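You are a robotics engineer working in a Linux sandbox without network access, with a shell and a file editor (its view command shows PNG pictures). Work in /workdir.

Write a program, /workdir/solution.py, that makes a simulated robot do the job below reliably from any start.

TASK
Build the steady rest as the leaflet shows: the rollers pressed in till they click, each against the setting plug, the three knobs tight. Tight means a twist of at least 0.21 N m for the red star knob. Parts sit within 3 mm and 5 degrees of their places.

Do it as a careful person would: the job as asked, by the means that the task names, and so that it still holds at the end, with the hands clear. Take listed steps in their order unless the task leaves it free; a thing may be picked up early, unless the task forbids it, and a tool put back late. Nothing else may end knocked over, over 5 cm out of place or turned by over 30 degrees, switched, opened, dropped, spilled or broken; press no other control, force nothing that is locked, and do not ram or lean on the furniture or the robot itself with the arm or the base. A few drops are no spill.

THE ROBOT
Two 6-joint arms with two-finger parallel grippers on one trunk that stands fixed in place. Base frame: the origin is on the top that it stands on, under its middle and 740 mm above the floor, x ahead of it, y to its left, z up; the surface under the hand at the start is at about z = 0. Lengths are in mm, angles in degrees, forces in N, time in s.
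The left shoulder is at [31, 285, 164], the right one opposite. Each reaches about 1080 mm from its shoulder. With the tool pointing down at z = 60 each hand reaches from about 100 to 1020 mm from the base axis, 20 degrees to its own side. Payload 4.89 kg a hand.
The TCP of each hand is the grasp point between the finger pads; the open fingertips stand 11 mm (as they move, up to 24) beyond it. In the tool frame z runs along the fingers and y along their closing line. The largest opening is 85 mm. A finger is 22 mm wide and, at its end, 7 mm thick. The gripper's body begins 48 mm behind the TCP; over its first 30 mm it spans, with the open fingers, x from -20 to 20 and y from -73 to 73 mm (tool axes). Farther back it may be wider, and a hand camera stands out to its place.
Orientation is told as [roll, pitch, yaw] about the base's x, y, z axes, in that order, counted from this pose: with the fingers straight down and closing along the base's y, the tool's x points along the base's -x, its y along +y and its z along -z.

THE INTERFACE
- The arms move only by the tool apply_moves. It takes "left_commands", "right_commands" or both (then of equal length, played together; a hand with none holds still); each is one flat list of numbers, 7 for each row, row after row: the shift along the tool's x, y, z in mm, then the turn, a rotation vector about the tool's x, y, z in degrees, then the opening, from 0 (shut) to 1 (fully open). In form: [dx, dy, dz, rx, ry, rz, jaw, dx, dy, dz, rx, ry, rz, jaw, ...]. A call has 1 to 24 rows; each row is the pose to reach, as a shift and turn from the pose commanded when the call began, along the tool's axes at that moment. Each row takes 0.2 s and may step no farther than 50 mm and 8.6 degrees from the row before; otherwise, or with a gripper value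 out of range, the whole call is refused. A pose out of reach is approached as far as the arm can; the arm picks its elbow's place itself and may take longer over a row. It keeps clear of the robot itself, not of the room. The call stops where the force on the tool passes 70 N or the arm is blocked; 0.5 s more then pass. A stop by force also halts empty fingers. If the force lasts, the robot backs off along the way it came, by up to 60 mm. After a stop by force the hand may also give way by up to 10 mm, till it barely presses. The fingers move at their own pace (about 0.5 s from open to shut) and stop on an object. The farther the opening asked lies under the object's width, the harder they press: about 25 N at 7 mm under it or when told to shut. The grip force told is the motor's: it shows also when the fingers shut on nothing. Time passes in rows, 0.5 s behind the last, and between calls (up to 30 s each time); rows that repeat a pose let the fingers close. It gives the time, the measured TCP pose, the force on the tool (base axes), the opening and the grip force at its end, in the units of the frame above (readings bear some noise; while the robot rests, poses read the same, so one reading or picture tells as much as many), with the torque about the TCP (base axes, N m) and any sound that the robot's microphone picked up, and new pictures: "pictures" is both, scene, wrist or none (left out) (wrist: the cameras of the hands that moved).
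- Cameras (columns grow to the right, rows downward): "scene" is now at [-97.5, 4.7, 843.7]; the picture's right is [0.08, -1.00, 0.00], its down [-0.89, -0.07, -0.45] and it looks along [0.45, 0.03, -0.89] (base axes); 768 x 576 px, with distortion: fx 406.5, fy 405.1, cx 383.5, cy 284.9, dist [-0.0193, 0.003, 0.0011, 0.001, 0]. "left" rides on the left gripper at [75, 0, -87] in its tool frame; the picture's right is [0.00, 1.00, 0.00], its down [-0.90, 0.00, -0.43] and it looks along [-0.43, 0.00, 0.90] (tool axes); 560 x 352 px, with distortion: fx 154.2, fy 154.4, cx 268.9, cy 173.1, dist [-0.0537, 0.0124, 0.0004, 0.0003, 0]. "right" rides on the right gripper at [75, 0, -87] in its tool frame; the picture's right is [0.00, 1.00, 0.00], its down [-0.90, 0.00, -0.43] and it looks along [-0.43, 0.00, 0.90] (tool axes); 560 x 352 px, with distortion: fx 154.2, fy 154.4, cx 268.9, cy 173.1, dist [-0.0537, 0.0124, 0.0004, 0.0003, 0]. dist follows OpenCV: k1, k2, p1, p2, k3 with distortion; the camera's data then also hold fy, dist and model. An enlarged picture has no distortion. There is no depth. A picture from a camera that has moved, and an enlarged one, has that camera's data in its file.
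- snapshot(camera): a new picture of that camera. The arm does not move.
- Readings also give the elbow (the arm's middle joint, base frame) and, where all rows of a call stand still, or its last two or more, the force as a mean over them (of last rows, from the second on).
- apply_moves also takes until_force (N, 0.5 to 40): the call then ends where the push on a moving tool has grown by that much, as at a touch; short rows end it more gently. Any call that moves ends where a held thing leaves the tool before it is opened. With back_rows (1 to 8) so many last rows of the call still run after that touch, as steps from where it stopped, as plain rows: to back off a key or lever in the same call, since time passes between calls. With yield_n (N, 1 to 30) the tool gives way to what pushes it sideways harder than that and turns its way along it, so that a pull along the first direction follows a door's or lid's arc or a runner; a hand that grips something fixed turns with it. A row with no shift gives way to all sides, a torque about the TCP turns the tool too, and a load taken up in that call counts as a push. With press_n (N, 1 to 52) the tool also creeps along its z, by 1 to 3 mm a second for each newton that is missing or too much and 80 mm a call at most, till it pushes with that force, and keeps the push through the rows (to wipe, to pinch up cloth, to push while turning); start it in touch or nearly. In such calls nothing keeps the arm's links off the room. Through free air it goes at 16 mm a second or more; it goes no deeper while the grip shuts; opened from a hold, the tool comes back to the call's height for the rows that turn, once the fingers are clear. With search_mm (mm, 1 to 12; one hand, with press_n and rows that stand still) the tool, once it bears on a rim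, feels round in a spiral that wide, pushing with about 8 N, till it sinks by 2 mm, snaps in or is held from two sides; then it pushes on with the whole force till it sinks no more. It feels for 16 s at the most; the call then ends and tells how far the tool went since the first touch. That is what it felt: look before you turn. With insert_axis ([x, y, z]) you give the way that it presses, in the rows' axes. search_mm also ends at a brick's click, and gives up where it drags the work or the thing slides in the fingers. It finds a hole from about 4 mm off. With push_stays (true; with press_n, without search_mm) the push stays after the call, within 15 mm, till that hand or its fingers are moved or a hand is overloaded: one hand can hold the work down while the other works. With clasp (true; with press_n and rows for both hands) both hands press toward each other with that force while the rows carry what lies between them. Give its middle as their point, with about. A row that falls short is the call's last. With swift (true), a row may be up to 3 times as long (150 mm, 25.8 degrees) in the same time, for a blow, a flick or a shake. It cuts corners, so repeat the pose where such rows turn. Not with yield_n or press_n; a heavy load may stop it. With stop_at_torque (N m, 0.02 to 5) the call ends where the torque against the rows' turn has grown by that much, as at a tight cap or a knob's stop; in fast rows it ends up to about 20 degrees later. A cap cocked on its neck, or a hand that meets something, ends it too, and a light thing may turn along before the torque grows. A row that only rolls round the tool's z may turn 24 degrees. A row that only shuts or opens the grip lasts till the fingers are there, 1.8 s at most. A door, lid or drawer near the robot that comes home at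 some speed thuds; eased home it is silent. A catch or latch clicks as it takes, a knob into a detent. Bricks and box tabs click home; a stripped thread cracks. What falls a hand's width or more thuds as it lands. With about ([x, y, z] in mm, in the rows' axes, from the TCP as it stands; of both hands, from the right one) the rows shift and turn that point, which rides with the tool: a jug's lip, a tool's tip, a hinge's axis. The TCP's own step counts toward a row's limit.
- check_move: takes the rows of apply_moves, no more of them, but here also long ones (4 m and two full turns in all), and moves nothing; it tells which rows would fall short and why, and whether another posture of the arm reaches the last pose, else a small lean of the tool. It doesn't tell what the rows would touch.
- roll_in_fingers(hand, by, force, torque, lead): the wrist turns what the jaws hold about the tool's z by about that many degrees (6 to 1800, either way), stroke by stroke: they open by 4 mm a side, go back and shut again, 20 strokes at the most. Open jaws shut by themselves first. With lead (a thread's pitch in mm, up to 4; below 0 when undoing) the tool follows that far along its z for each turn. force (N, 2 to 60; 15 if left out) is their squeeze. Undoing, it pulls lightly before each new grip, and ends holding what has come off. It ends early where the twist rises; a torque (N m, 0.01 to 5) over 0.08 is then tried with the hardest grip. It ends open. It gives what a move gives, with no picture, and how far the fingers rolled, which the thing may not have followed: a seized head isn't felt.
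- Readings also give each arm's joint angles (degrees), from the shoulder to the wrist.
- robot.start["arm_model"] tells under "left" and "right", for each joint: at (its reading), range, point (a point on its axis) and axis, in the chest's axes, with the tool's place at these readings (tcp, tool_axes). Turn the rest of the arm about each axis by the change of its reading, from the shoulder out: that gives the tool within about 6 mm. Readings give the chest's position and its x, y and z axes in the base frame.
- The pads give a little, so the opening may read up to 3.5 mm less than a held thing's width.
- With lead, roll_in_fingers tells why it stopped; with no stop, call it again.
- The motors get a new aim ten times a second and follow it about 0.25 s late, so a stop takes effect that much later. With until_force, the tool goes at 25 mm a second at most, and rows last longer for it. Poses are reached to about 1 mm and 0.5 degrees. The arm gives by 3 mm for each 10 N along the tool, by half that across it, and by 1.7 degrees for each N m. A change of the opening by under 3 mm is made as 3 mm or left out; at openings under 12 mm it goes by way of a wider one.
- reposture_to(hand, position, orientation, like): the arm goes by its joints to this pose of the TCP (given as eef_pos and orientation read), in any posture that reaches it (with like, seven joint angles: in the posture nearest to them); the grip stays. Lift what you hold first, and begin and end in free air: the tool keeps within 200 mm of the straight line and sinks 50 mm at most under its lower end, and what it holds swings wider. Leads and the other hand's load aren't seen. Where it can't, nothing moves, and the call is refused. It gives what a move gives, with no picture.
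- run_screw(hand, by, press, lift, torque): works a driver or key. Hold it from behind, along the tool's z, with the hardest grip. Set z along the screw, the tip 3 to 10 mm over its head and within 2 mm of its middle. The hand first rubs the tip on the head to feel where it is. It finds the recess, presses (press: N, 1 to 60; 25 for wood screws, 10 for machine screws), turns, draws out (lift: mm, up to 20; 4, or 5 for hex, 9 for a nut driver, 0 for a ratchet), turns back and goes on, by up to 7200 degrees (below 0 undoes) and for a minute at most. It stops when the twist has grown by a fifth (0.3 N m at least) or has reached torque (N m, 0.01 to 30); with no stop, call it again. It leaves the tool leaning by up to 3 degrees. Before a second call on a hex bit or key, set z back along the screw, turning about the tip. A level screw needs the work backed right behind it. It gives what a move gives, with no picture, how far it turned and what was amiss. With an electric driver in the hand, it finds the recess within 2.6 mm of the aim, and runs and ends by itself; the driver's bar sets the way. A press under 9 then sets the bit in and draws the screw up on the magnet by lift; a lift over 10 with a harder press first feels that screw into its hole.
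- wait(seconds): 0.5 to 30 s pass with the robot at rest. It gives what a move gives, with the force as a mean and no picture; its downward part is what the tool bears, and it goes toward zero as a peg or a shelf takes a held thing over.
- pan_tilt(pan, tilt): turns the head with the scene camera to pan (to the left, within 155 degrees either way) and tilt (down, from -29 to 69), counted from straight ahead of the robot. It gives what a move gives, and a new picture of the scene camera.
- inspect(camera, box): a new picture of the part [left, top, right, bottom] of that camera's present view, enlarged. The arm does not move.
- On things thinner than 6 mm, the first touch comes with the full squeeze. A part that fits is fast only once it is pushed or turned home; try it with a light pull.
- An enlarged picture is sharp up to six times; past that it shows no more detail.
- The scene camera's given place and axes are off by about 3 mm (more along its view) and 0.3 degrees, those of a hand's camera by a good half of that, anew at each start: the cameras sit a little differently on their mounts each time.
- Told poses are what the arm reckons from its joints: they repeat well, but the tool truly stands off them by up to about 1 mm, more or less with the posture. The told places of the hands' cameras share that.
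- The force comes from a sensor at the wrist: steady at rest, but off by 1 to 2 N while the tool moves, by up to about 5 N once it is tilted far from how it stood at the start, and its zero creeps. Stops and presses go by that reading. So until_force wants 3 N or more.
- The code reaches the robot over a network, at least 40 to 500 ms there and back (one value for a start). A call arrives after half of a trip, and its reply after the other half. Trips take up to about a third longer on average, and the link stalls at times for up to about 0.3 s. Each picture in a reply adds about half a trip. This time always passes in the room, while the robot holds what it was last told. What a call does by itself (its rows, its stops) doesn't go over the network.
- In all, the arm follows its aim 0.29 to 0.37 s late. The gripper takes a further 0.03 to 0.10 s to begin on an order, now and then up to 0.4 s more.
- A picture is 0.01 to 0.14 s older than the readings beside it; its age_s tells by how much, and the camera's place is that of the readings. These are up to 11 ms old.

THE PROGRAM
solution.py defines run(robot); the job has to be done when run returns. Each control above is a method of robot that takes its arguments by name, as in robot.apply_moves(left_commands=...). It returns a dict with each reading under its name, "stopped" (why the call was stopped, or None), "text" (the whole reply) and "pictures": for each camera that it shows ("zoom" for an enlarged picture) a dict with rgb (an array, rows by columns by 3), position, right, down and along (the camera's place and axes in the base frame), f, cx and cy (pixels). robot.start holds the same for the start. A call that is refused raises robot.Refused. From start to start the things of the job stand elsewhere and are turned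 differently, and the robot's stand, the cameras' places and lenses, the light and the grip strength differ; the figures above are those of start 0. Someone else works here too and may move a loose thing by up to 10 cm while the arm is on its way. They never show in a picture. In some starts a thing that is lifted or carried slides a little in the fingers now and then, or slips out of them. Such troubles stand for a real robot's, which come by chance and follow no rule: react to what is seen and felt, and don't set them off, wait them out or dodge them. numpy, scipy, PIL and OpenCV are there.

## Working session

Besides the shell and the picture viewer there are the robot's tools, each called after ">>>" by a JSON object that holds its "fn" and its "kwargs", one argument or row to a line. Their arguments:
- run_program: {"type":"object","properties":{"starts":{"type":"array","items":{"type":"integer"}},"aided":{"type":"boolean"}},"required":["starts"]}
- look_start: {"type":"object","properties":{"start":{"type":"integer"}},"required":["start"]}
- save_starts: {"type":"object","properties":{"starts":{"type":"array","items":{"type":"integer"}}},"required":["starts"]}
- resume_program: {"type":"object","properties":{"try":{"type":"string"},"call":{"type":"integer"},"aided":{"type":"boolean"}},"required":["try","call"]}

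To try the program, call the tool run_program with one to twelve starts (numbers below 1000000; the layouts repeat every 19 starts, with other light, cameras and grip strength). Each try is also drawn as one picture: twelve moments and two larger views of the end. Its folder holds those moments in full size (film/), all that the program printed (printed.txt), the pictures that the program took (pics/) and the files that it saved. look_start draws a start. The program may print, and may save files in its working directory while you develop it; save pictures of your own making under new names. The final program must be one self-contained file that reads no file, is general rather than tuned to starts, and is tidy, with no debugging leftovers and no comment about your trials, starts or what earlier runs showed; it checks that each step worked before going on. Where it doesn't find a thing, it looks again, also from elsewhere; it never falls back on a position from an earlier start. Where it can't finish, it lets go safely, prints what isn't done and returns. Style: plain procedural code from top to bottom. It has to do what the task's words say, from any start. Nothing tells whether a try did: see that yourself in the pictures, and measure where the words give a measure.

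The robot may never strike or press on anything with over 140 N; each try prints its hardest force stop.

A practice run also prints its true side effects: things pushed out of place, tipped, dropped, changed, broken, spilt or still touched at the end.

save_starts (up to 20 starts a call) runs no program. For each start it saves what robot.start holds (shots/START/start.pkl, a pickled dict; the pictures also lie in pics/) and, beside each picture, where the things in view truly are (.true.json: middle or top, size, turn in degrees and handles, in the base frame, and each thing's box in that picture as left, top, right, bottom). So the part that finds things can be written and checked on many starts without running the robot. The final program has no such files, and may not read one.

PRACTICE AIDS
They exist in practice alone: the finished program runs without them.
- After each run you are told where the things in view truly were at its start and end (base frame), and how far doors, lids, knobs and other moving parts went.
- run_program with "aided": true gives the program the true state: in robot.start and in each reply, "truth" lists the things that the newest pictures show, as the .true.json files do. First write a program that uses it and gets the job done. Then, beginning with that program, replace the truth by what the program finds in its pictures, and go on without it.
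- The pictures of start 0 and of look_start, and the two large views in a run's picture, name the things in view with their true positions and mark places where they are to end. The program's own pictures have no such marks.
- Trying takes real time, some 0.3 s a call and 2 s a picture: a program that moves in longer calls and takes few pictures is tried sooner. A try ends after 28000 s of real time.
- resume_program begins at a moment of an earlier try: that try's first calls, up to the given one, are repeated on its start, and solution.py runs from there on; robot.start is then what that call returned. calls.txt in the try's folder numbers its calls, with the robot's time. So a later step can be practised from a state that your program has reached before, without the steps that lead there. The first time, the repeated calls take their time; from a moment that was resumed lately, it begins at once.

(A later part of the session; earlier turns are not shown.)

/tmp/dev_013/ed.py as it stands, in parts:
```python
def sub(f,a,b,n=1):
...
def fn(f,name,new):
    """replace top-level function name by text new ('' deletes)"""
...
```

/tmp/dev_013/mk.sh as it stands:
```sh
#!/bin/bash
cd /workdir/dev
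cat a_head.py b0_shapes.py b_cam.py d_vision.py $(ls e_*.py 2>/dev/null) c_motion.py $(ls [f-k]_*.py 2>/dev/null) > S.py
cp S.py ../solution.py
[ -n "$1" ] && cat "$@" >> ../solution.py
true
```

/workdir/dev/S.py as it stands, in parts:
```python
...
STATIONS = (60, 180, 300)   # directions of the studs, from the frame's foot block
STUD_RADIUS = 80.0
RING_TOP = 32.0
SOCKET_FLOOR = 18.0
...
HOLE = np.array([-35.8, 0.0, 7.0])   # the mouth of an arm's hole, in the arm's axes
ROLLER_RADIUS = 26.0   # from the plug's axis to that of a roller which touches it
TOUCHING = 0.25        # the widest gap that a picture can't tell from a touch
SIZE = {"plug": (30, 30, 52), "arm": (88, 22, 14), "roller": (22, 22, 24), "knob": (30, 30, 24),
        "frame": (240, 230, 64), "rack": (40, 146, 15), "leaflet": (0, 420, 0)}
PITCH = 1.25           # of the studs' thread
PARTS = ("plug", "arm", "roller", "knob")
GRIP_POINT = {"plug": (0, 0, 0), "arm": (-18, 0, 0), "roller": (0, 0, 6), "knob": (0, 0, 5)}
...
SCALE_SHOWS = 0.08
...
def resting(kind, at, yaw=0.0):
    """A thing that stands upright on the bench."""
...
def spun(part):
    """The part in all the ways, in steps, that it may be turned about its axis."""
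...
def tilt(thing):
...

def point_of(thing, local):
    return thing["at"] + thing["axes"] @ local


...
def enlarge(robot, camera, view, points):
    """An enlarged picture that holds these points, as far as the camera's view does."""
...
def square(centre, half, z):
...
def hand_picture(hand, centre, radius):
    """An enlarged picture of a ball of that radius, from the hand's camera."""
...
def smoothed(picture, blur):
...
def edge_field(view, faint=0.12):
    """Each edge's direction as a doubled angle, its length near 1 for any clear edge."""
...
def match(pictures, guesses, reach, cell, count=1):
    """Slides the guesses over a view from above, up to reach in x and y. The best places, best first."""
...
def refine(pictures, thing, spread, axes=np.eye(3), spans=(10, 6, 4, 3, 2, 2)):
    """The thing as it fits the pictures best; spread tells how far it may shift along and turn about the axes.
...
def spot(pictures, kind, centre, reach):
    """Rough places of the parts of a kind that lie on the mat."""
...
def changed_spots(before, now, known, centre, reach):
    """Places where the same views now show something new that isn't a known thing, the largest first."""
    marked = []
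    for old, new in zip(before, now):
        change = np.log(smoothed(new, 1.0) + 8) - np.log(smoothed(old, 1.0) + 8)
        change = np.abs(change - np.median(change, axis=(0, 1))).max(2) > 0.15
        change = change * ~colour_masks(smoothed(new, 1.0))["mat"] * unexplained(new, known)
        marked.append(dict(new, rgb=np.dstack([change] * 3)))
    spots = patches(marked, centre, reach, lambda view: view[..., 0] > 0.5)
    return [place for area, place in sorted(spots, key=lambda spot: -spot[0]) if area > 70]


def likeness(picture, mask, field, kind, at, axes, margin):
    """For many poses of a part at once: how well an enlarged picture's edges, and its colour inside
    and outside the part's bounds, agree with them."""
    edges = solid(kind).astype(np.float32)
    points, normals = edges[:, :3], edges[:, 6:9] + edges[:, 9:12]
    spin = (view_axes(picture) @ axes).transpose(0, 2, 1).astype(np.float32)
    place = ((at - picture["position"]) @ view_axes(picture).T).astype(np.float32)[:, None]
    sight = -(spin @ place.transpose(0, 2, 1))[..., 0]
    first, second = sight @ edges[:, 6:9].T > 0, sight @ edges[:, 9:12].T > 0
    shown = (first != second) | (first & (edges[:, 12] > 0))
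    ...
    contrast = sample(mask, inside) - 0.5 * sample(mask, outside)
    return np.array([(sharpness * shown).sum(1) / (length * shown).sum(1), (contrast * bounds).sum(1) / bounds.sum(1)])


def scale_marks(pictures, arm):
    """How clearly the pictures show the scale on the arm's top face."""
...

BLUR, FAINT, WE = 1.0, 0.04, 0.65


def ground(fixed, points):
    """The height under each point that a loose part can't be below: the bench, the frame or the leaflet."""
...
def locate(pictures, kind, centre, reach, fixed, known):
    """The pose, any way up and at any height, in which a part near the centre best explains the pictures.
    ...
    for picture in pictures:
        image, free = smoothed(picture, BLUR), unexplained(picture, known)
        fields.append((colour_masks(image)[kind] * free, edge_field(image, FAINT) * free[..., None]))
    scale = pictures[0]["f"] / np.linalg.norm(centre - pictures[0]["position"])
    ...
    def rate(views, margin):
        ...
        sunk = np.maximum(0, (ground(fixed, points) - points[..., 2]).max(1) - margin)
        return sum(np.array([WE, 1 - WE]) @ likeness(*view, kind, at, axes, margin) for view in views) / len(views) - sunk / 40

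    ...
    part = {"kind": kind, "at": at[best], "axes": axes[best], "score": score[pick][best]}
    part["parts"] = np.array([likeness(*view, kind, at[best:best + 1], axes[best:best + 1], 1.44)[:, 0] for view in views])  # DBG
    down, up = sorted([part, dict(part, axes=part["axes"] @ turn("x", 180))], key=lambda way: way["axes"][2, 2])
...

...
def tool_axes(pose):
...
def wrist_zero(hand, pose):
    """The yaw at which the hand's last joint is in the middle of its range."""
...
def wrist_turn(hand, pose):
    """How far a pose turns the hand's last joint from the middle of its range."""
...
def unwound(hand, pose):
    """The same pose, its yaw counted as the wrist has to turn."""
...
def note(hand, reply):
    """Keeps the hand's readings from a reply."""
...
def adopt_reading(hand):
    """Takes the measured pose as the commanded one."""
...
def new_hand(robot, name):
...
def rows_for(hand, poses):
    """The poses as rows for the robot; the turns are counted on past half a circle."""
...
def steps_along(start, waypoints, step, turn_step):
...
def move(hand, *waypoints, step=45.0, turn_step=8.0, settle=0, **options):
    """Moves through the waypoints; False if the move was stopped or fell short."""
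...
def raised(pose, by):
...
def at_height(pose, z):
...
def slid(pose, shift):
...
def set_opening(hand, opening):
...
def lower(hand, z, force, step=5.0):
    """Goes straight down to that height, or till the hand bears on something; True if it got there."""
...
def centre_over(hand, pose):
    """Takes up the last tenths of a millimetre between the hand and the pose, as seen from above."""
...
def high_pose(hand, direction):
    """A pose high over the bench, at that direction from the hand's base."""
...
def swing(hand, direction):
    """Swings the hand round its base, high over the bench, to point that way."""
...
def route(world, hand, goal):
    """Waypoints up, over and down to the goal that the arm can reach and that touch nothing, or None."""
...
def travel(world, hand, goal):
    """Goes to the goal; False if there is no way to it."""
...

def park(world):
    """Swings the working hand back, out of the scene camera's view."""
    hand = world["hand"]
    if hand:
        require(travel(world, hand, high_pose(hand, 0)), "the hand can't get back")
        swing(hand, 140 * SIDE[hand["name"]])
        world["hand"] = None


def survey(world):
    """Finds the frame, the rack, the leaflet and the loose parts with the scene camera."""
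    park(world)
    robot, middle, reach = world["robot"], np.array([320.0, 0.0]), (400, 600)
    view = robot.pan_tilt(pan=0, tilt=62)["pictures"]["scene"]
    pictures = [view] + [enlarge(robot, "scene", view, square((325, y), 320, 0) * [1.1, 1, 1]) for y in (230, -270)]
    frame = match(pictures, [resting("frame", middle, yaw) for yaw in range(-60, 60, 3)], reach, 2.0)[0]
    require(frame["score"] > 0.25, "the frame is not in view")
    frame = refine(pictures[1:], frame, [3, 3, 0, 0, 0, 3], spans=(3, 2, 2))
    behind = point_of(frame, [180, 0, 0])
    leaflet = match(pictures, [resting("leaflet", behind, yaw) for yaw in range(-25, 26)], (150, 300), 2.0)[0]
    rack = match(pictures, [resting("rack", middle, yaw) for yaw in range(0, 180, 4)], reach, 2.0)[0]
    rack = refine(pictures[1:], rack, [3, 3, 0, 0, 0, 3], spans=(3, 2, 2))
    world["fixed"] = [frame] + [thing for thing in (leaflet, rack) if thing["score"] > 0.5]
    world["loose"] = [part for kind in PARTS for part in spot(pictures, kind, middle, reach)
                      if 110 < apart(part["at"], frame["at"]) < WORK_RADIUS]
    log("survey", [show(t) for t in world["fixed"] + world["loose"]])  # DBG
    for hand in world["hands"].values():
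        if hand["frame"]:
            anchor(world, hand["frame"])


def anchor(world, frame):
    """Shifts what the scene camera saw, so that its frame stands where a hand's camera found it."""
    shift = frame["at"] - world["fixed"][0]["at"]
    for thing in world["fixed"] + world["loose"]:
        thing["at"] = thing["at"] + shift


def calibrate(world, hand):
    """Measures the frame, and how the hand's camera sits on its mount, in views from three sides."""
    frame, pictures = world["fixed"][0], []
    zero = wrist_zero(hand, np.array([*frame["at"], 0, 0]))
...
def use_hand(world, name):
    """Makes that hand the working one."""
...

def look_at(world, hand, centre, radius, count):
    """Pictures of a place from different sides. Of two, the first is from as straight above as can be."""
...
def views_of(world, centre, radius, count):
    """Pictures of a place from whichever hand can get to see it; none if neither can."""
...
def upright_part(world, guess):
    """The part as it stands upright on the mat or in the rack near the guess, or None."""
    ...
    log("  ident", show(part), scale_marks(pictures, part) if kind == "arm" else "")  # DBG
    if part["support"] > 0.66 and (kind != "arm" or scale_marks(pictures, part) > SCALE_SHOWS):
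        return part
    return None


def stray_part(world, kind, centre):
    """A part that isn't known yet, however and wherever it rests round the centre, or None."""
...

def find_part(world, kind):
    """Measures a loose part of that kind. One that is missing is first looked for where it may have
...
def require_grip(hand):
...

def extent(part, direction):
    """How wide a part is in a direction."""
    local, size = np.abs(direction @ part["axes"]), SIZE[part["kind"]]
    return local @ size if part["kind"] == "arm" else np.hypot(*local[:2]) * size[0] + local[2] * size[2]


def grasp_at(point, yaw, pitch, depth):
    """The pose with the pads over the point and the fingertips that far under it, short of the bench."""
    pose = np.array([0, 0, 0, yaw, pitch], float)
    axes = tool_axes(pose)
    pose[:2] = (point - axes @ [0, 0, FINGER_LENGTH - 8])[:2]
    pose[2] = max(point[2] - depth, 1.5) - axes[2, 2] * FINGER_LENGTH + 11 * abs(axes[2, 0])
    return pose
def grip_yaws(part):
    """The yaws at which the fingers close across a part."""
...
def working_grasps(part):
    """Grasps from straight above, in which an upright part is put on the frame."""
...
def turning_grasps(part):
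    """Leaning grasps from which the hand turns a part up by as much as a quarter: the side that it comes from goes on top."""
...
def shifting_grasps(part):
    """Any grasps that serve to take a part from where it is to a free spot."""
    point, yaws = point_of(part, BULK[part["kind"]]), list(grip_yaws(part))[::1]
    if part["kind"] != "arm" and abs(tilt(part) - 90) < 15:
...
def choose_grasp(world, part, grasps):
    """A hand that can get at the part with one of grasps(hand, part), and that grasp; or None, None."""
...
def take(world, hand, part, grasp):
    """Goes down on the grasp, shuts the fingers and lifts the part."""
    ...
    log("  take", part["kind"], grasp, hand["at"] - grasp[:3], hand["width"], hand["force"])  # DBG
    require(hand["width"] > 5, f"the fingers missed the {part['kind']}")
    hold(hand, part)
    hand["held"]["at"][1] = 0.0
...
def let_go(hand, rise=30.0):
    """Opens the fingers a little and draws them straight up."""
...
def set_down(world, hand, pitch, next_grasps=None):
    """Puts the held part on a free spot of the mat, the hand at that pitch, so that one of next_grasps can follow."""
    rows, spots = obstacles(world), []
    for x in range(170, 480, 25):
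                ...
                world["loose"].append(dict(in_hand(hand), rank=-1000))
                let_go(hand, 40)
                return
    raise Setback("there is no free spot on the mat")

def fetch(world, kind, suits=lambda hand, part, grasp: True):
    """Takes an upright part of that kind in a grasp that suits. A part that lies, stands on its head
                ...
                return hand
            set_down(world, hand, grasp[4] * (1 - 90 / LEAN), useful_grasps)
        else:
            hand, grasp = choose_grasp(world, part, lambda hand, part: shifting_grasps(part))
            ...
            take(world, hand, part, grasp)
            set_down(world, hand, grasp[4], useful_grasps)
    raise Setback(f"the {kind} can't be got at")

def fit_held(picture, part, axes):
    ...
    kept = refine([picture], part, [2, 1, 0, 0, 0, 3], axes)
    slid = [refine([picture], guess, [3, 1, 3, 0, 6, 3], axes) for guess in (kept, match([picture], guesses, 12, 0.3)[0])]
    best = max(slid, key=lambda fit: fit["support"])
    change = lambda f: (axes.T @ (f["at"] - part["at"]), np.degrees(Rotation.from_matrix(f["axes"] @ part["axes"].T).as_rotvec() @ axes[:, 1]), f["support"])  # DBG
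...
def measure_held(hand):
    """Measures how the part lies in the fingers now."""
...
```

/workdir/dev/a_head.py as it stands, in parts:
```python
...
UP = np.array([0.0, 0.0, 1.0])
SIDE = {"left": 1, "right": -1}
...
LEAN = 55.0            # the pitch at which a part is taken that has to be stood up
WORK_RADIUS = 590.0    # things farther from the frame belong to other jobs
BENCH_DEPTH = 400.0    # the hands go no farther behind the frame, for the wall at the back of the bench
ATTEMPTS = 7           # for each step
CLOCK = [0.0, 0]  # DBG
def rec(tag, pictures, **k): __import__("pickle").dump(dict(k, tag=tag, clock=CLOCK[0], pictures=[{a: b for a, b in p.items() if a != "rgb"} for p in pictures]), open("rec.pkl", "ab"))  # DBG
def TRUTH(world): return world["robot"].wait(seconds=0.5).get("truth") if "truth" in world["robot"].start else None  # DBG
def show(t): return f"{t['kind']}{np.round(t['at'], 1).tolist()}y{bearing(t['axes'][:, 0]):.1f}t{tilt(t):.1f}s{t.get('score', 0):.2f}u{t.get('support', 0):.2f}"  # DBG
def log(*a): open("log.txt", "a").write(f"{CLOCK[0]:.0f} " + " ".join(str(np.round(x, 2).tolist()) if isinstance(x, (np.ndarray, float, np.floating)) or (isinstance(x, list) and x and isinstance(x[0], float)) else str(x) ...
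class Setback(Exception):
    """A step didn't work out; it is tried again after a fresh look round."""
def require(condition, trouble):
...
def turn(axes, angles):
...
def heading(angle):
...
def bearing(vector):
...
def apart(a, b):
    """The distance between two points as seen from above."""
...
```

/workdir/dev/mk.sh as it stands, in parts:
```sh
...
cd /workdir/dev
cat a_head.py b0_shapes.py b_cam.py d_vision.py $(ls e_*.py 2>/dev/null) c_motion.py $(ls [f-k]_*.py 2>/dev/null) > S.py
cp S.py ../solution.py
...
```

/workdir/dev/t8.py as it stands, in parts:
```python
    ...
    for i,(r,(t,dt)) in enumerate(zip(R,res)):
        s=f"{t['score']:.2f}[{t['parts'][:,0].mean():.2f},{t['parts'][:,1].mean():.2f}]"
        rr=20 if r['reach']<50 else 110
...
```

```bash
cd /workdir/dev; python - <<'E'
from ed import *
sub('e_spot.py',"BLUR, FAINT, WE = 1.0, 0.04, 0.65\n\n\n","")
sub('e_spot.py',"smoothed(picture, BLUR)","smoothed(picture, 1.0)")
sub('e_spot.py',"edge_field(image, FAINT)","edge_field(image, 0.04)")
sub('e_spot.py',"""sum(np.array([WE, 1 - WE]) @ likeness(*view, kind, at, axes, margin) for view in views) / len(views)""","""np.mean([likeness(*view, kind, at, axes, margin) for view in views], axis=0)""")
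sub('e_spot.py',"""    return np.array([(sharpness * shown).sum(1) / (length * shown).sum(1), (contrast * bounds).sum(1) / bounds.sum(1)])""",
"""    return 0.65 * (sharpness * shown).sum(1) / (length * shown).sum(1) + 0.35 * (contrast * bounds).sum(1) / bounds.sum(1)""")
s=open('e_spot.py').read(); s=''.join(l for l in s.splitlines(True) if 'part["parts"]' not in l); open('e_spot.py','w').write(s)
sub('t8.py','''s=f"{t['score']:.2f}[{t['parts'][:,0].mean():.2f},{t['parts'][:,1].mean():.2f}]"''','''s=f"{t['score']:.2f}"''')

fn('g_look.py','park','''
def park(world):
    """Swings the working hand back, out of the scene camera's view."""
    hand = world["hand"]
    if hand:
        travel(world, hand, high_pose(hand, 0))
        require(swing(hand, 140 * SIDE[hand["name"]]), "the hand can't get back")
        world["hand"] = None
''')
fn('g_look.py','survey','''
def survey(world):
    """Finds the frame, the rack, the leaflet and the loose parts with the scene camera,
    and the places where a part may have fallen."""
    park(world)
    robot, middle, reach = world["robot"], np.array([320.0, 0.0]), (400, 600)
    view = robot.pan_tilt(pan=0, tilt=62)["pictures"]["scene"]
    pictures = [view] + [enlarge(robot, "scene", view, square((325, y), 320, 0) * [1.1, 1, 1]) for y in (230, -270)]
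    frame = match(pictures, [resting("frame", middle, yaw) for yaw in range(-60, 60, 3)], reach, 2.0)[0]
    require(frame["score"] > 0.25, "the frame is not in view")
    frame = refine(pictures[1:], frame, [3, 3, 0, 0, 0, 3], spans=(3, 2, 2))
    behind = point_of(frame, [180, 0, 0])
    leaflet = match(pictures, [resting("leaflet", behind, yaw) for yaw in range(-25, 26)], (150, 300), 2.0)[0]
    rack = match(pictures, [resting("rack", middle, yaw) for yaw in range(0, 180, 4)], reach, 2.0)[0]
    rack = refine(pictures[1:], rack, [3, 3, 0, 0, 0, 3], spans=(3, 2, 2))
    world["fixed"] = {"frame": frame, **{thing["kind"]: thing for thing in (leaflet, rack) if thing["score"] > 0.5}}
    world["loose"] = [part for kind in PARTS for part in spot(pictures, kind, middle, reach)
                      if 110 < apart(part["at"], frame["at"]) < WORK_RADIUS]
    world["first look"] = world["first look"] or pictures
    known = world["loose"] + list(world["built"].values())
    changes = changed_spots(world["first look"], pictures, known, middle, reach)
    world["hints"] = [(place, 40) for place in changes[:4] if apart(place, frame["at"]) < WORK_RADIUS]
    world["hints"] += [(place, 110) for place in world["last place"] + [frame["at"]]]
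    log("survey", [show(t) for t in [*world["fixed"].values()] + world["loose"]])  # DBG
    log("changes", [np.round(place).tolist() for place in changes])  # DBG
    for hand in world["hands"].values():
        if hand["frame"]:
            anchor(world, hand["frame"])
''')
sub('g_look.py','''    shift = frame["at"] - world["fixed"][0]["at"]
    for thing in world["fixed"] + world["loose"]:''','''    shift = frame["at"] - world["fixed"]["frame"]["at"]
    for thing in [*world["fixed"].values(), *world["loose"]]:''')
sub('g_look.py','''frame, pictures = world["fixed"][0], []''','''frame, pictures = world["fixed"]["frame"], []''')
sub('g_look.py','''    if part["support"] > 0.66 and (kind != "arm" or scale_marks(pictures, part) > SCALE_SHOWS):
        return part
    return None''','''    if kind == "arm" and scale_marks(pictures, part) < SCALE_SHOWS:
        return None
    return part if part["support"] > (0.45 if kind == "plug" else 0.66) else None''')
fn('g_look.py','stray_part','''
def stray_part(world, kind, centre, reach):
    """A part that isn't known yet, however and wherever it rests within reach of the centre, or None."""
    known = [*world["loose"], *world["built"].values()] + [thing for thing in world["fixed"].values() if thing["kind"] == "rack"]
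    part = {"at": np.array([centre[0], centre[1], 25.0])}
    for reach, least in ((reach, 0.36), (15, 0.45)):
        pictures = views_of(world, part["at"], min(120, reach + max(SIZE[kind]) / 2 + 10), 3)
        if not pictures:
            return None
        rec("stray", pictures, kind=kind, centre=part["at"], reach=reach, known=known, fixed=world["fixed"], truth=TRUTH(world))  # DBG
        part = locate(pictures, kind, part["at"], reach, world["fixed"], known)
        log("  stray", reach, show(part))  # DBG
        if part["score"] < least:
            return None
    if tilt(part) < 20 and part["at"][2] < SIZE[kind][2] / 2 + 7:
        part["axes"] = turn("z", bearing(part["axes"][:, 0]))
    return part if sum(apart(part["at"], place) < 15 for place in world["missed"]) < 2 else None
''')
fn('g_look.py','find_part','''
def likely_part(world, kind):
    """Measures a part of that kind at one of the places that the scene camera gave, or gives None.
    If one is missing, that one is looked for first: it may have fallen where it is in the way."""
    frame = world["fixed"]["frame"]
    guesses = sorted((part for part in world["loose"] if part["kind"] == kind),
                     key=lambda part: part.get("rank", 0) + apart(part["at"], frame["at"])
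                     - (1000 * part.get("score", 0) if kind == "plug" else 0))
    wanted = (1 if kind == "plug" else len(STATIONS)) - sum(key[0] == kind for key in world["built"])
    part = None
    while part is None and (guesses or world["hints"]):
        if world["hints"] and len(guesses) < wanted:
            part = stray_part(world, kind, *world["hints"].pop(0))
        else:
            guess = guesses.pop(0)
            part = upright_part(world, guess) if tilt(guess) < 20 else None
            world["loose"] = [other for other in world["loose"] if other is not guess]
            if part is None:
                world["hints"][:0] = [(guess["at"], 40), (guess["at"], 110)]
    return part


def find_part(world, kind):
    """Measures a loose part of that kind. If none is where it was seen, the scene camera looks again;
    then the hands search the whole bench."""
    part = likely_part(world, kind)
    if part is None:
        survey(world)
        part = likely_part(world, kind)
    frame = world["fixed"]["frame"]
    world["unsearched"].sort(key=lambda place: apart(place, frame["at"]))
    while part is None:
        require(world["unsearched"], f"no loose {kind} is to be found")
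        place = world["unsearched"].pop(0)
        if apart(place, frame["at"]) < WORK_RADIUS - 60:
            part = stray_part(world, kind, place, 110)
    world["loose"].append(part)
    return part
''')
sub('h_handle.py','''    require(hand["width"] > 5, f"the fingers missed the {part['kind']}")
''','''    if hand["width"] < 5:
        world["missed"].append(part["at"])
        raise Setback(f"the fingers missed the {part['kind']}")
''')
sub('h_handle.py','list(grip_yaws(part))[::1]','list(grip_yaws(part))')
sub('h_handle.py','''    slid = [refine(''','''    moved = [refine(''')
sub('h_handle.py','''    best = max(slid, key''','''    best = max(moved, key''')
E
cat > i_build.py <<'E'


# ---------------------------------------------------------------- building

def seat_of(world, hand, kind, angle):
    """Where a part is put on the frame, as this hand sees the frame."""
    if kind == "roller":
        arm = world["built"]["arm", angle]
        return dict(arm, kind="roller", at=point_of(arm, HOLE) + UP)
    radius, foot = {"plug": (0, SOCKET_FLOOR), "arm": (STUD_RADIUS - 14, RING_TOP),
                    "knob": (STUD_RADIUS, RING_TOP + SIZE["arm"][2])}[kind]
    yaw = bearing(hand["frame"]["axes"][:, 0]) + angle
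    seat = resting(kind, hand["frame"]["at"] + radius * heading(yaw), yaw)
    return dict(seat, at=seat["at"] + foot * UP)


def pose_to_seat(hand, seat, yaw):
    """The pose, of about that yaw, which puts the held part on the seat."""
    held = hand["held"]
    pose = np.array([0, 0, 0, yaw, np.degrees(np.arctan2(held["axes"][0, 2], -held["axes"][2, 2]))])
    require(abs(pose[4]) < 25, f"the {held['kind']} is askew in the fingers")
    if held["kind"] == "arm":
        pose[3] += bearing(seat["axes"][:, 0]) - bearing(tool_axes(pose) @ held["axes"][:, 0])
    pose[:3] = seat["at"] - tool_axes(pose) @ held["at"]
    return unwound(hand, pose)


def yaw_at(hand, at, angle):
    """A yaw for working at a roller: the fingers close across the arm, the camera outward if the wrist allows."""
    pose = np.array([*at, bearing(hand["frame"]["axes"][:, 0]) + angle + 180, 0])
    return unwound(hand, pose if abs(wrist_turn(hand, pose)) < 165 else pose - [0, 0, 0, 180, 0])[3]


def bring_over(world, hand, seat, yaw, height):
    """Carries the part to that height over its seat and measures how it lies in the fingers."""
    require(travel(world, hand, raised(pose_to_seat(hand, seat, yaw), height)), "the frame is out of reach")
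    measure_held(hand)


def insert(hand, seat, yaw, depth, play, force):
    """Lowers the held part by depth into its seat; True if it gets within play of it."""
    pose = pose_to_seat(hand, seat, yaw)
    move(hand, at_height(pose, hand["pose"][2]), raised(pose, depth + 2.5), step=5.0, settle=1, until_force=force)
    centre_over(hand, pose)
    off = hand["at"] - pose[:3]  # DBG
    lower(hand, pose[2] - 5, force, step=1.0)
    require_grip(hand)
    log("  insert", seat["kind"], off, hand["at"] - pose[:3], hand["force"])  # DBG
    return hand["at"][2] - pose[2] < play


def feel_in(hand, seat, yaw, play):
    """Feels round on the rim for the way in; True if the part gets within play of its seat."""
    robot = hand["robot"]
    note(hand, robot.apply_moves(**rows_for(hand, [hand["pose"]] * 3), press_n=6, search_mm=3))
    note(hand, robot.apply_moves(**rows_for(hand, [hand["pose"]] * 6), press_n=1))
    adopt_reading(hand)
    log("  feel", hand["at"] - pose_to_seat(hand, seat, yaw)[:3], hand["force"])  # DBG
    require_grip(hand)
    return hand["at"][2] - pose_to_seat(hand, seat, yaw)[2] < play


def fit_seated(pictures, seat, lifts):
    """The part on its seat, or up to the last of the lifts above it, as the pictures show it; or None."""
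    fits = []
    for lift in lifts:
        guess = dict(seat, at=seat["at"] + lift * UP)
        guess = match(pictures[:1], spun(guess) if seat["kind"] == "knob" else [guess], 14, 0.5)[0]
        level = refine(pictures, guess, [3, 3, 0, 0, 0, 3])
        fits.append((level, refine(pictures, level, [3, 3, 4, 3, 3, 3])))
    level, free = max(fits, key=lambda pair: pair[1]["support"])
    offset = (level["at"] - seat["at"]) @ seat["axes"]
    log("  seat", show(level), offset, "| dz", free["at"][2] - seat["at"][2], "tilt", tilt(free), "u", free["support"])  # DBG
    in_place = abs(offset[0]) < (14 if seat["kind"] == "roller" else 9 if seat["kind"] == "arm" else 2.5) and abs(offset[1]) < 2.5
    if in_place and free["support"] > 0.45 and abs(free["at"][2] - level["at"][2]) < 2.5 and tilt(free) < 4:
        return level
    return None


def on_seat(world, kind, angle, lifts=(0,)):
    """Looks at a seat from two sides, and gives the part that sits there, or None."""
    hand = any_hand(world)
    seat = seat_of(world, hand, kind, angle)
    pictures = look_at(world, hand, seat["at"], 55 if kind == "arm" else 35, 2)
    require(len(pictures) > 1, "there is no room to look")
    rec("seat", pictures, seat=seat, truth=TRUTH(world))  # DBG
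    return fit_seated(pictures, seat, lifts)


def put_plug(world):
    hand = fetch(world, "plug")
    seat = seat_of(world, hand, "plug", 0)
    yaw = wrist_zero(hand, np.array([*seat["at"], 0, 0]))
    bring_over(world, hand, seat, yaw, 30)
    require(insert(hand, seat, yaw, 14, 2.5, 8) or feel_in(hand, seat, yaw, 2.5), "the plug doesn't go into the socket")
    let_go(hand)


def set_plug(world, angle, again):
    plug = again and on_seat(world, "plug", angle)
    if not plug:
        put_plug(world)
        plug = on_seat(world, "plug", angle)
    require(plug, "the plug doesn't sit in the socket")
    world["built"]["plug", angle] = plug


def put_arm(world, angle):
    def suits(hand, part, grasp):
        seat = seat_of(world, hand, "arm", angle)
        yaw = grasp[3] + bearing(seat["axes"][:, 0]) - bearing(part["axes"][:, 0])
        return abs(wrist_turn(hand, np.array([*point_of(seat, GRIP_POINT["arm"]), yaw, 0]))) < 168

    hand = fetch(world, "arm", suits)
    seat = seat_of(world, hand, "arm", angle)
    bring_over(world, hand, seat, 0, 35)
    require(insert(hand, seat, 0, 22, 3, 5) or feel_in(hand, seat, 0, 3), "the arm doesn't go over its stud")
    let_go(hand)


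def set_arm(world, angle, again):
    arm = again and on_seat(world, "arm", angle)
    if not arm:
        put_arm(world, angle)
        arm = on_seat(world, "arm", angle)
    require(arm, "the arm doesn't lie between its rails")
    world["built"]["arm", angle] = arm


def press_till_click(world, hand, angle):
    """Presses down harder and harder till the roller clicks, and eases off again."""
    touch = hand["pose"]
    for depth in np.arange(3, 10, 1.5):
        if "snap" in hand["heard"] or touch[2] - hand["at"][2] > 3.5:
            break
        move(hand, raised(touch, -depth), step=1.5, settle=1)
        log("  press", depth, hand["at"] - touch[:3], hand["force"], hand["heard"])  # DBG
    move(hand, at_height(touch, hand["at"][2]))
    if "snap" in hand["heard"]:
        world["clicked"].add(angle)


def put_roller(world, angle):
    hand = fetch(world, "roller")
    seat, arm = seat_of(world, hand, "roller", angle), world["built"]["arm", angle]
    yaw = yaw_at(hand, seat["at"], angle)
    bring_over(world, hand, seat, yaw, 36)
    picture = hand_picture(hand, point_of(arm, [-15, 0, 7]), 36)
    seen = refine([picture], match([picture], [arm], 14, 0.4)[0], [2, 2, 0, 0, 0, 2])
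    log("  arm", show(seen), point_of(seen, HOLE) - point_of(arm, HOLE))  # DBG
    require(seen["support"] > 0.4, "the arm's hole can't be made out")
    world["built"]["arm", angle] = seen
    seat = seat_of(world, hand, "roller", angle)
    hand["heard"] = ""
    require(insert(hand, seat, yaw, 11, 4.5, 6) or feel_in(hand, seat, yaw, 4.5), "the roller doesn't go into its hole")
    press_till_click(world, hand, angle)
    let_go(hand)


def push_roller_home(world, roller, angle):
    """Presses a roller that stands in its hole with the shut fingers."""
    hand = any_hand(world)
    hand["opening"], hand["heard"] = 0.0, ""
    pose = np.array([*roller["at"], yaw_at(hand, roller["at"], angle), 0])
    require(travel(world, hand, raised(pose, 48)), "the roller is out of reach")
    lower(hand, pose[2] + 30, 3, step=1.0)
    press_till_click(world, hand, angle)
    move(hand, raised(hand["pose"], 30), step=10.0)


def set_roller(world, angle, again):
    roller = again and on_seat(world, "roller", angle)
    if not roller:
        world["clicked"].discard(angle)
        put_roller(world, angle)
        roller = on_seat(world, "roller", angle)
    require(roller, "the roller doesn't stand in its hole")
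    if angle not in world["clicked"]:
        push_roller_home(world, roller, angle)
    require(angle in world["clicked"], "the roller didn't click")
    world["built"]["roller", angle] = roller


def measure_gaps(world, hand):
    """How far each roller stands off the plug, as seen from straight above."""
    built = world["built"]
    plug = built["plug", 0]
    yaws = wrist_zero(hand, np.array([*plug["at"], 0, 0])) + np.array([90, -90, 0, 140])
    poses = [np.array([*(plug["at"] + 75 * heading(yaw))[:2], 135, yaw, 0])
             for yaw in sorted(yaws, key=lambda yaw: abs(yaw - hand["pose"][3]))]
    hand["opening"] = 45.0
    require(any(travel(world, hand, pose) for pose in poses), "there is no room to look")
    picture = hand_picture(hand, plug["at"] + 15 * UP, 48)
    rec("gaps", [picture], built=built)  # DBG
    for key in [("plug", 0)] + [("roller", angle) for angle in STATIONS]:
        part = refine([picture], match([picture], [built[key]], 14, 0.4)[0], [2, 2, 0, 0, 0, 0])
        require(part["support"] > 0.4, f"the {key[0]} can't be made out")
        built[key] = part
    gaps = {angle: apart(built["roller", angle]["at"], built["plug", 0]["at"]) - ROLLER_RADIUS for angle in STATIONS}
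    log("  gaps", np.array(list(gaps.values())), "plug", built["plug", 0]["at"] - hand["frame"]["at"], [built[k]["support"] for k in built if k[0] in ("plug", "roller")])  # DBG
    return gaps


def slide_to_plug(world, hand, angle, distance):
    """Takes a roller and slides it, with its arm, till it bears on the plug."""
    roller = world["built"]["roller", angle]
    inward = -heading(bearing(hand["frame"]["axes"][:, 0]) + angle)
    grasp = np.array([*roller["at"][:2], working_grasps(roller)[0][2], yaw_at(hand, roller["at"], angle), 0])
    hand["opening"] = 32.0
    require(travel(world, hand, raised(grasp, 25)), "the roller is out of reach")
    require(move(hand, grasp, step=5.0, until_force=5), "the fingers came down on something by the roller")
    set_opening(hand, 0.0)
    before = hand["at"]  # DBG
    move(hand, slid(hand["pose"], (distance + 1.3) * inward), step=1.0, settle=1, until_force=12)
    log("  slide", distance, (hand["at"] - before) @ inward, hand["force"], hand["stopped"] is not None)  # DBG
    let_go(hand)


def close_gaps(world):
    """Sets the rollers whose knobs aren't tight yet against the plug."""
    hand = any_hand(world)
    for _ in range(5):
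        gaps = measure_gaps(world, hand)
        wide = [angle for angle in STATIONS if gaps[angle] > TOUCHING and ("knob", angle) not in world["built"]]
        if not wide:
            return
        for angle in wide:
            slide_to_plug(world, hand, angle, gaps[angle])
    raise Setback("a roller stands off the plug")


def put_knob(world, angle):
    """Starts a knob on its stud with one long turn, and tries it with a light pull."""
    hand = fetch(world, "knob")
    seat = seat_of(world, hand, "knob", angle)
    yaw = wrist_zero(hand, np.array([*seat["at"], 0, 0])) + 140
    bring_over(world, hand, seat, yaw, 30)
    require(insert(hand, seat, yaw, 8, 10, 3), "the knob doesn't get to its stud")
    start = hand["pose"]
    middle = tool_axes(start) @ hand["held"]["at"]
    move(hand, *[start + [*(middle - turn("z", -by) @ middle - (1 + by * PITCH / 360) * UP), -by, 0]
                 for by in range(0, 281, 20)])
    log("  stroke", hand["at"] - start[:3], hand["force"])  # DBG
    turned = hand["pose"]
    caught = not move(hand, raised(turned, 5), step=0.5, until_force=5)
    log("  pull", caught, hand["at"] - start[:3], hand["force"])  # DBG
    require_grip(hand)
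    require(caught, "the knob's thread didn't catch")
    move(hand, raised(turned, 1), settle=1)
    hand["held"] = None


def reach_round(world, knob):
    """Brings the open fingers down round a knob that sits on its stud."""
    hand = any_hand(world)
    grasp = working_grasps(knob)[0]
    grasp[3] = wrist_zero(hand, grasp)
    hand["opening"] = 42.0
    require(travel(world, hand, raised(grasp, 30)), "the knob is out of reach")
    require(move(hand, grasp, step=5.0, until_force=5), "the fingers came down on something by the knob")


def roll_knob(hand, by):
    """Turns the knob between the fingers by up to that angle, and draws back; True if it got tight."""
    while by:
        share = float(np.clip(by, -1800, 1800))
        note(hand, hand["robot"].roll_in_fingers(hand=hand["name"], by=share, force=15, torque=TIGHT,
                                                 lead=np.copysign(PITCH, by)))
        log("  roll", hand["stopped"], hand["at"], hand["force"])  # DBG
        by = 0 if hand["stopped"] else by - share
    tight = "torque" in str(hand["stopped"])
    adopt_reading(hand)
    let_go(hand)
    return tight


def set_knob(world, angle, again):
    knob = again and on_seat(world, "knob", angle, lifts=(0, 4, 8))
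    close_gaps(world)
    if knob:
        reach_round(world, knob)
    else:
        put_knob(world, angle)
    hand = world["hand"]
    tight = roll_knob(hand, 5400)
    knob = on_seat(world, "knob", angle)
    require(knob and tight, "the knob isn't tight")
    if measure_gaps(world, hand)[angle] > 2 * TOUCHING:
        reach_round(world, knob)
        roll_knob(hand, -180)
        raise Setback("the roller has come off the plug")
    world["built"]["knob", angle] = knob


def free_hand(world):
    """Puts down what the working hand holds, on the mat or else where it is, and opens the fingers."""
    hand = world["hand"]
    if hand is None:
        return
    world["last place"] = [hand["at"]]
    if hand["held"] and move(hand, raised(hand["pose"], 25), step=5.0, until_force=15):
        if set_down(world, hand, hand["pose"][4]):
            return
        lower(hand, 20, 4)
    let_go(hand)


def do_step(world, step, angle):
    """Tries a step till it has worked, after each setback with a free hand and a fresh look; False if it never does."""
    world["unsearched"] = [(x, y) for x in range(100, 700, 180) for y in range(-540, 541, 180)]
    world["missed"] = []
    for attempt in range(ATTEMPTS):
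        try:
            if attempt or not world["fixed"]:
                free_hand(world)
                survey(world)
            log("STEP", step.__name__, angle)  # DBG
            step(world, angle, attempt > 0)
            return True
        except (Setback, world["robot"].Refused) as setback:
            print(f"Setback: {setback}.")
            log(f"SETBACK {setback}")  # DBG
    return False


def withdraw(world):
    """Leaves the hands empty and well clear of the work."""
    for _ in range(3):
        try:
            free_hand(world)
            park(world)
            return
        except (Setback, world["robot"].Refused) as setback:
            print(f"Setback: {setback}.")


def run(robot):
    world = {"robot": robot, "hands": {name: new_hand(robot, name) for name in SIDE}, "hand": None,
             "fixed": {}, "loose": [], "built": {}, "clicked": set(), "failed": [], "first look": None, "last place": []}
    for name, hand in world["hands"].items():
        swing(hand, 140 * SIDE[name])
    steps = [("the plug", set_plug, 0)]
    for kind, step in (("arm", set_arm), ("roller", set_roller), ("knob", set_knob)):
        steps += [(f"{kind} {number}", step, angle) for number, angle in enumerate(STATIONS, 1)]
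    while steps and do_step(world, *steps[0][1:]):
        steps.pop(0)
    withdraw(world)
    print("Not done: " + ", ".join(name for name, _, _ in steps) + "." if steps else "The steady rest is built.")
E
python - <<'E'
from ed import *
sub('a_head.py',"""ATTEMPTS = 7 ""","""TIGHT = 0.3            # N m, with a margin over the 0.21 that a knob needs
ATTEMPTS = 7 """)
sub('g_look.py','''def look_at(''','''def any_hand(world):
    return use_hand(world, world["hand"]["name"] if world["hand"] else "right")


def look_at(''')
sub('h_handle.py','''                let_go(hand, 40)
                return
    raise Setback("there is no free spot on the mat")''','''                let_go(hand, 40)
                return True
    return False''')
sub('h_handle.py','''so that one of next_grasps can follow."""''','''so that one of next_grasps
    can follow; False if there is no such spot."""''')
sub('h_handle.py','''            set_down(world, hand, grasp[4] * (1 - 90 / LEAN), useful_grasps)
''','''            pitch = grasp[4] * (1 - 90 / LEAN)
''')
sub('h_handle.py','''            set_down(world, hand, grasp[4], useful_grasps)
''','''            pitch = grasp[4]
        require(set_down(world, hand, pitch, useful_grasps), "there is no free spot on the mat")
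''')
E
cat > x_drop.py <<'E'


def run(robot):
    global bring_over
    world = {"robot": robot, "hands": {name: new_hand(robot, name) for name in SIDE}, "hand": None,
             "fixed": {}, "loose": [], "built": {}, "clicked": set(), "failed": [], "first look": None, "last place": []}
    rng = np.random.default_rng(int(robot.start["left_eef_pos"][0] * 10) + SEED)
    for name, hand in world["hands"].items():
        swing(hand, 140 * SIDE[name])
    plain, todo = bring_over, [0]

    def bring_over(world, hand, seat, yaw, height):
        if not todo[0]:
            return plain(world, hand, seat, yaw, height)
        todo[0] = 0
        frame, mode = world["fixed"]["frame"], rng.random()
        if mode < 0.3:
            plain(world, hand, seat, yaw, height)
            pose = raised(pose_to_seat(hand, seat, yaw), rng.uniform(6, 30) if seat["kind"] != "knob" else rng.uniform(9, 25))
            move(hand, pose, step=5.0, until_force=5)
        else:
            goal = raised(pose_to_seat(hand, seat, yaw), height)
            path = steps_along(hand["pose"], route(world, hand, goal), 32, 8)
            pose = path[int(rng.uniform(0.25, 1) * len(path))]
            move(hand, *path[:[i for i, p in enumerate(path) if p is pose][0] + 1])
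        hand["held"] = None
        set_opening(hand, 45.0)
        log("DROP", mode < 0.3, pose)
        raise Setback("dropped")

    steps = [("the plug", set_plug, 0)]
    for kind, step in (("arm", set_arm), ("roller", set_roller), ("knob", set_knob)):
        steps += [(f"{kind} {number}", step, angle) for number, angle in enumerate(STATIONS, 1)]
    while steps:
        todo[0] = rng.random() < 0.75
        if not do_step(world, *steps[0][1:]):
            log("GAVE UP", steps[0][0])
            break
        log("DONE", steps.pop(0)[0])
    withdraw(world)


SEED = 2
E
./mk.sh x_drop.py; python lint.py S.py
```

```text
shadow spot in changed_spots
unused top: []
long: [469, 506, 522, 950, 1057, 1062, 1093, 1207, 1295, 1560]
```

```bash
cd /workdir/dev; python - <<'E'
from ed import *
fn('h_handle.py','fetch','''
def prepare(world, kind, suits=lambda hand, part, grasp: True):
    """Finds an upright part of that kind, with a hand and a grasp that suits. A part that lies, stands
    on its head or can't be taken so is first turned, or put on a free spot."""
    def useful_grasps(hand, part):
        if tilt(part) < 20:
            return [pose for pose in working_grasps(part) if suits(hand, part, pose)]
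        return turning_grasps(part)

    for _ in range(8):
        part = find_part(world, kind)
        hand, grasp = choose_grasp(world, part, useful_grasps) if lies_low(part) else (None, None)
        if hand and tilt(part) < 20:
            return hand, part, grasp
        if hand:
            pitch = grasp[4] * (1 - 90 / LEAN)
        else:
            hand, grasp = choose_grasp(world, part, lambda hand, part: shifting_grasps(part))
            if hand is None:
                log("  no grasp", show(part))  # DBG
                part["rank"] = 1000
                continue
            pitch = grasp[4]
        take(world, hand, part, grasp)
        require(set_down(world, hand, pitch, useful_grasps), "there is no free spot on the mat")
    raise Setback(f"the {kind} can't be got at")


def fetch(world, kind, **options):
    """Takes an upright part of that kind, and gives the hand that holds it."""
    hand, part, grasp = prepare(world, kind, **options)
    take(world, hand, part, grasp)
    return hand
''')
fn('h_handle.py','extent','')
sub('b0_shapes.py','def point_of(','''def extent(part, direction):
    """How wide a part is in a direction."""
    local, size = np.abs(direction @ part["axes"]), SIZE[part["kind"]]
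    return local @ size if part["kind"] == "arm" else np.hypot(*local[:2]) * size[0] + local[2] * size[2]


def lies_low(part):
    """Whether a part rests on the bench or in the rack, and not on something higher."""
    return part["at"][2] < extent(part, UP) / 2 + 7


def point_of(''')
sub('g_look.py','''part["at"][2] < SIZE[kind][2] / 2 + 7:''','''lies_low(part):''')
sub('i_build.py','fetch(world, "arm", suits)','fetch(world, "arm", suits=suits)')
sub('i_build.py','key=lambda pair: pair[1]["support"]','key=lambda pair: pair[0]["support"]')
sub('e_spot.py','key=lambda spot: -spot[0]','key=lambda patch: -patch[0]')
fn('i_build.py','roll_knob','''
def roll_knob(hand, by):
    """Turns the knob between the fingers by up to that angle, and draws back; True if it got tight."""
    lead, torque = (PITCH, TIGHT) if by > 0 else (-PITCH, 3 * TIGHT)
    while by:
        share = min(by, 1800)
        note(hand, hand["robot"].roll_in_fingers(hand=hand["name"], by=share, force=15, torque=torque, lead=lead))
        log("  roll", hand["stopped"], hand["at"], hand["force"])  # DBG
        by = 0 if hand["stopped"] else by - share
    tight = "torque" in str(hand["stopped"])
    adopt_reading(hand)
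    let_go(hand)
    return tight
''')
fn('i_build.py','set_knob','''
def set_knob(world, angle, again):
    """Sets the rollers against the plug and tightens a knob. One that is down already is first eased."""
    knob = again and on_seat(world, "knob", angle, lifts=(0, 4, 8))
    if again and not knob:
        prepare(world, "knob")
    elif knob and knob["at"][2] < seat_of(world, world["hand"], "knob", angle)["at"][2] + 2:
        reach_round(world, knob)
        roll_knob(world["hand"], -180)
    close_gaps(world)
    if knob:
        reach_round(world, knob)
    else:
        put_knob(world, angle)
    tight = roll_knob(world["hand"], 5400)
    knob = on_seat(world, "knob", angle)
    require(knob and tight, "the knob isn't tight")
    require(measure_gaps(world, world["hand"])[angle] < 2 * TOUCHING, "the roller has come off the plug")
    world["built"]["knob", angle] = knob
''')
E
./mk.sh x_drop.py; python lint.py S.py
```

```text
unused top: []
long: [480, 517, 533, 961, 1062, 1067, 1098, 1217, 1305, 1572]
```

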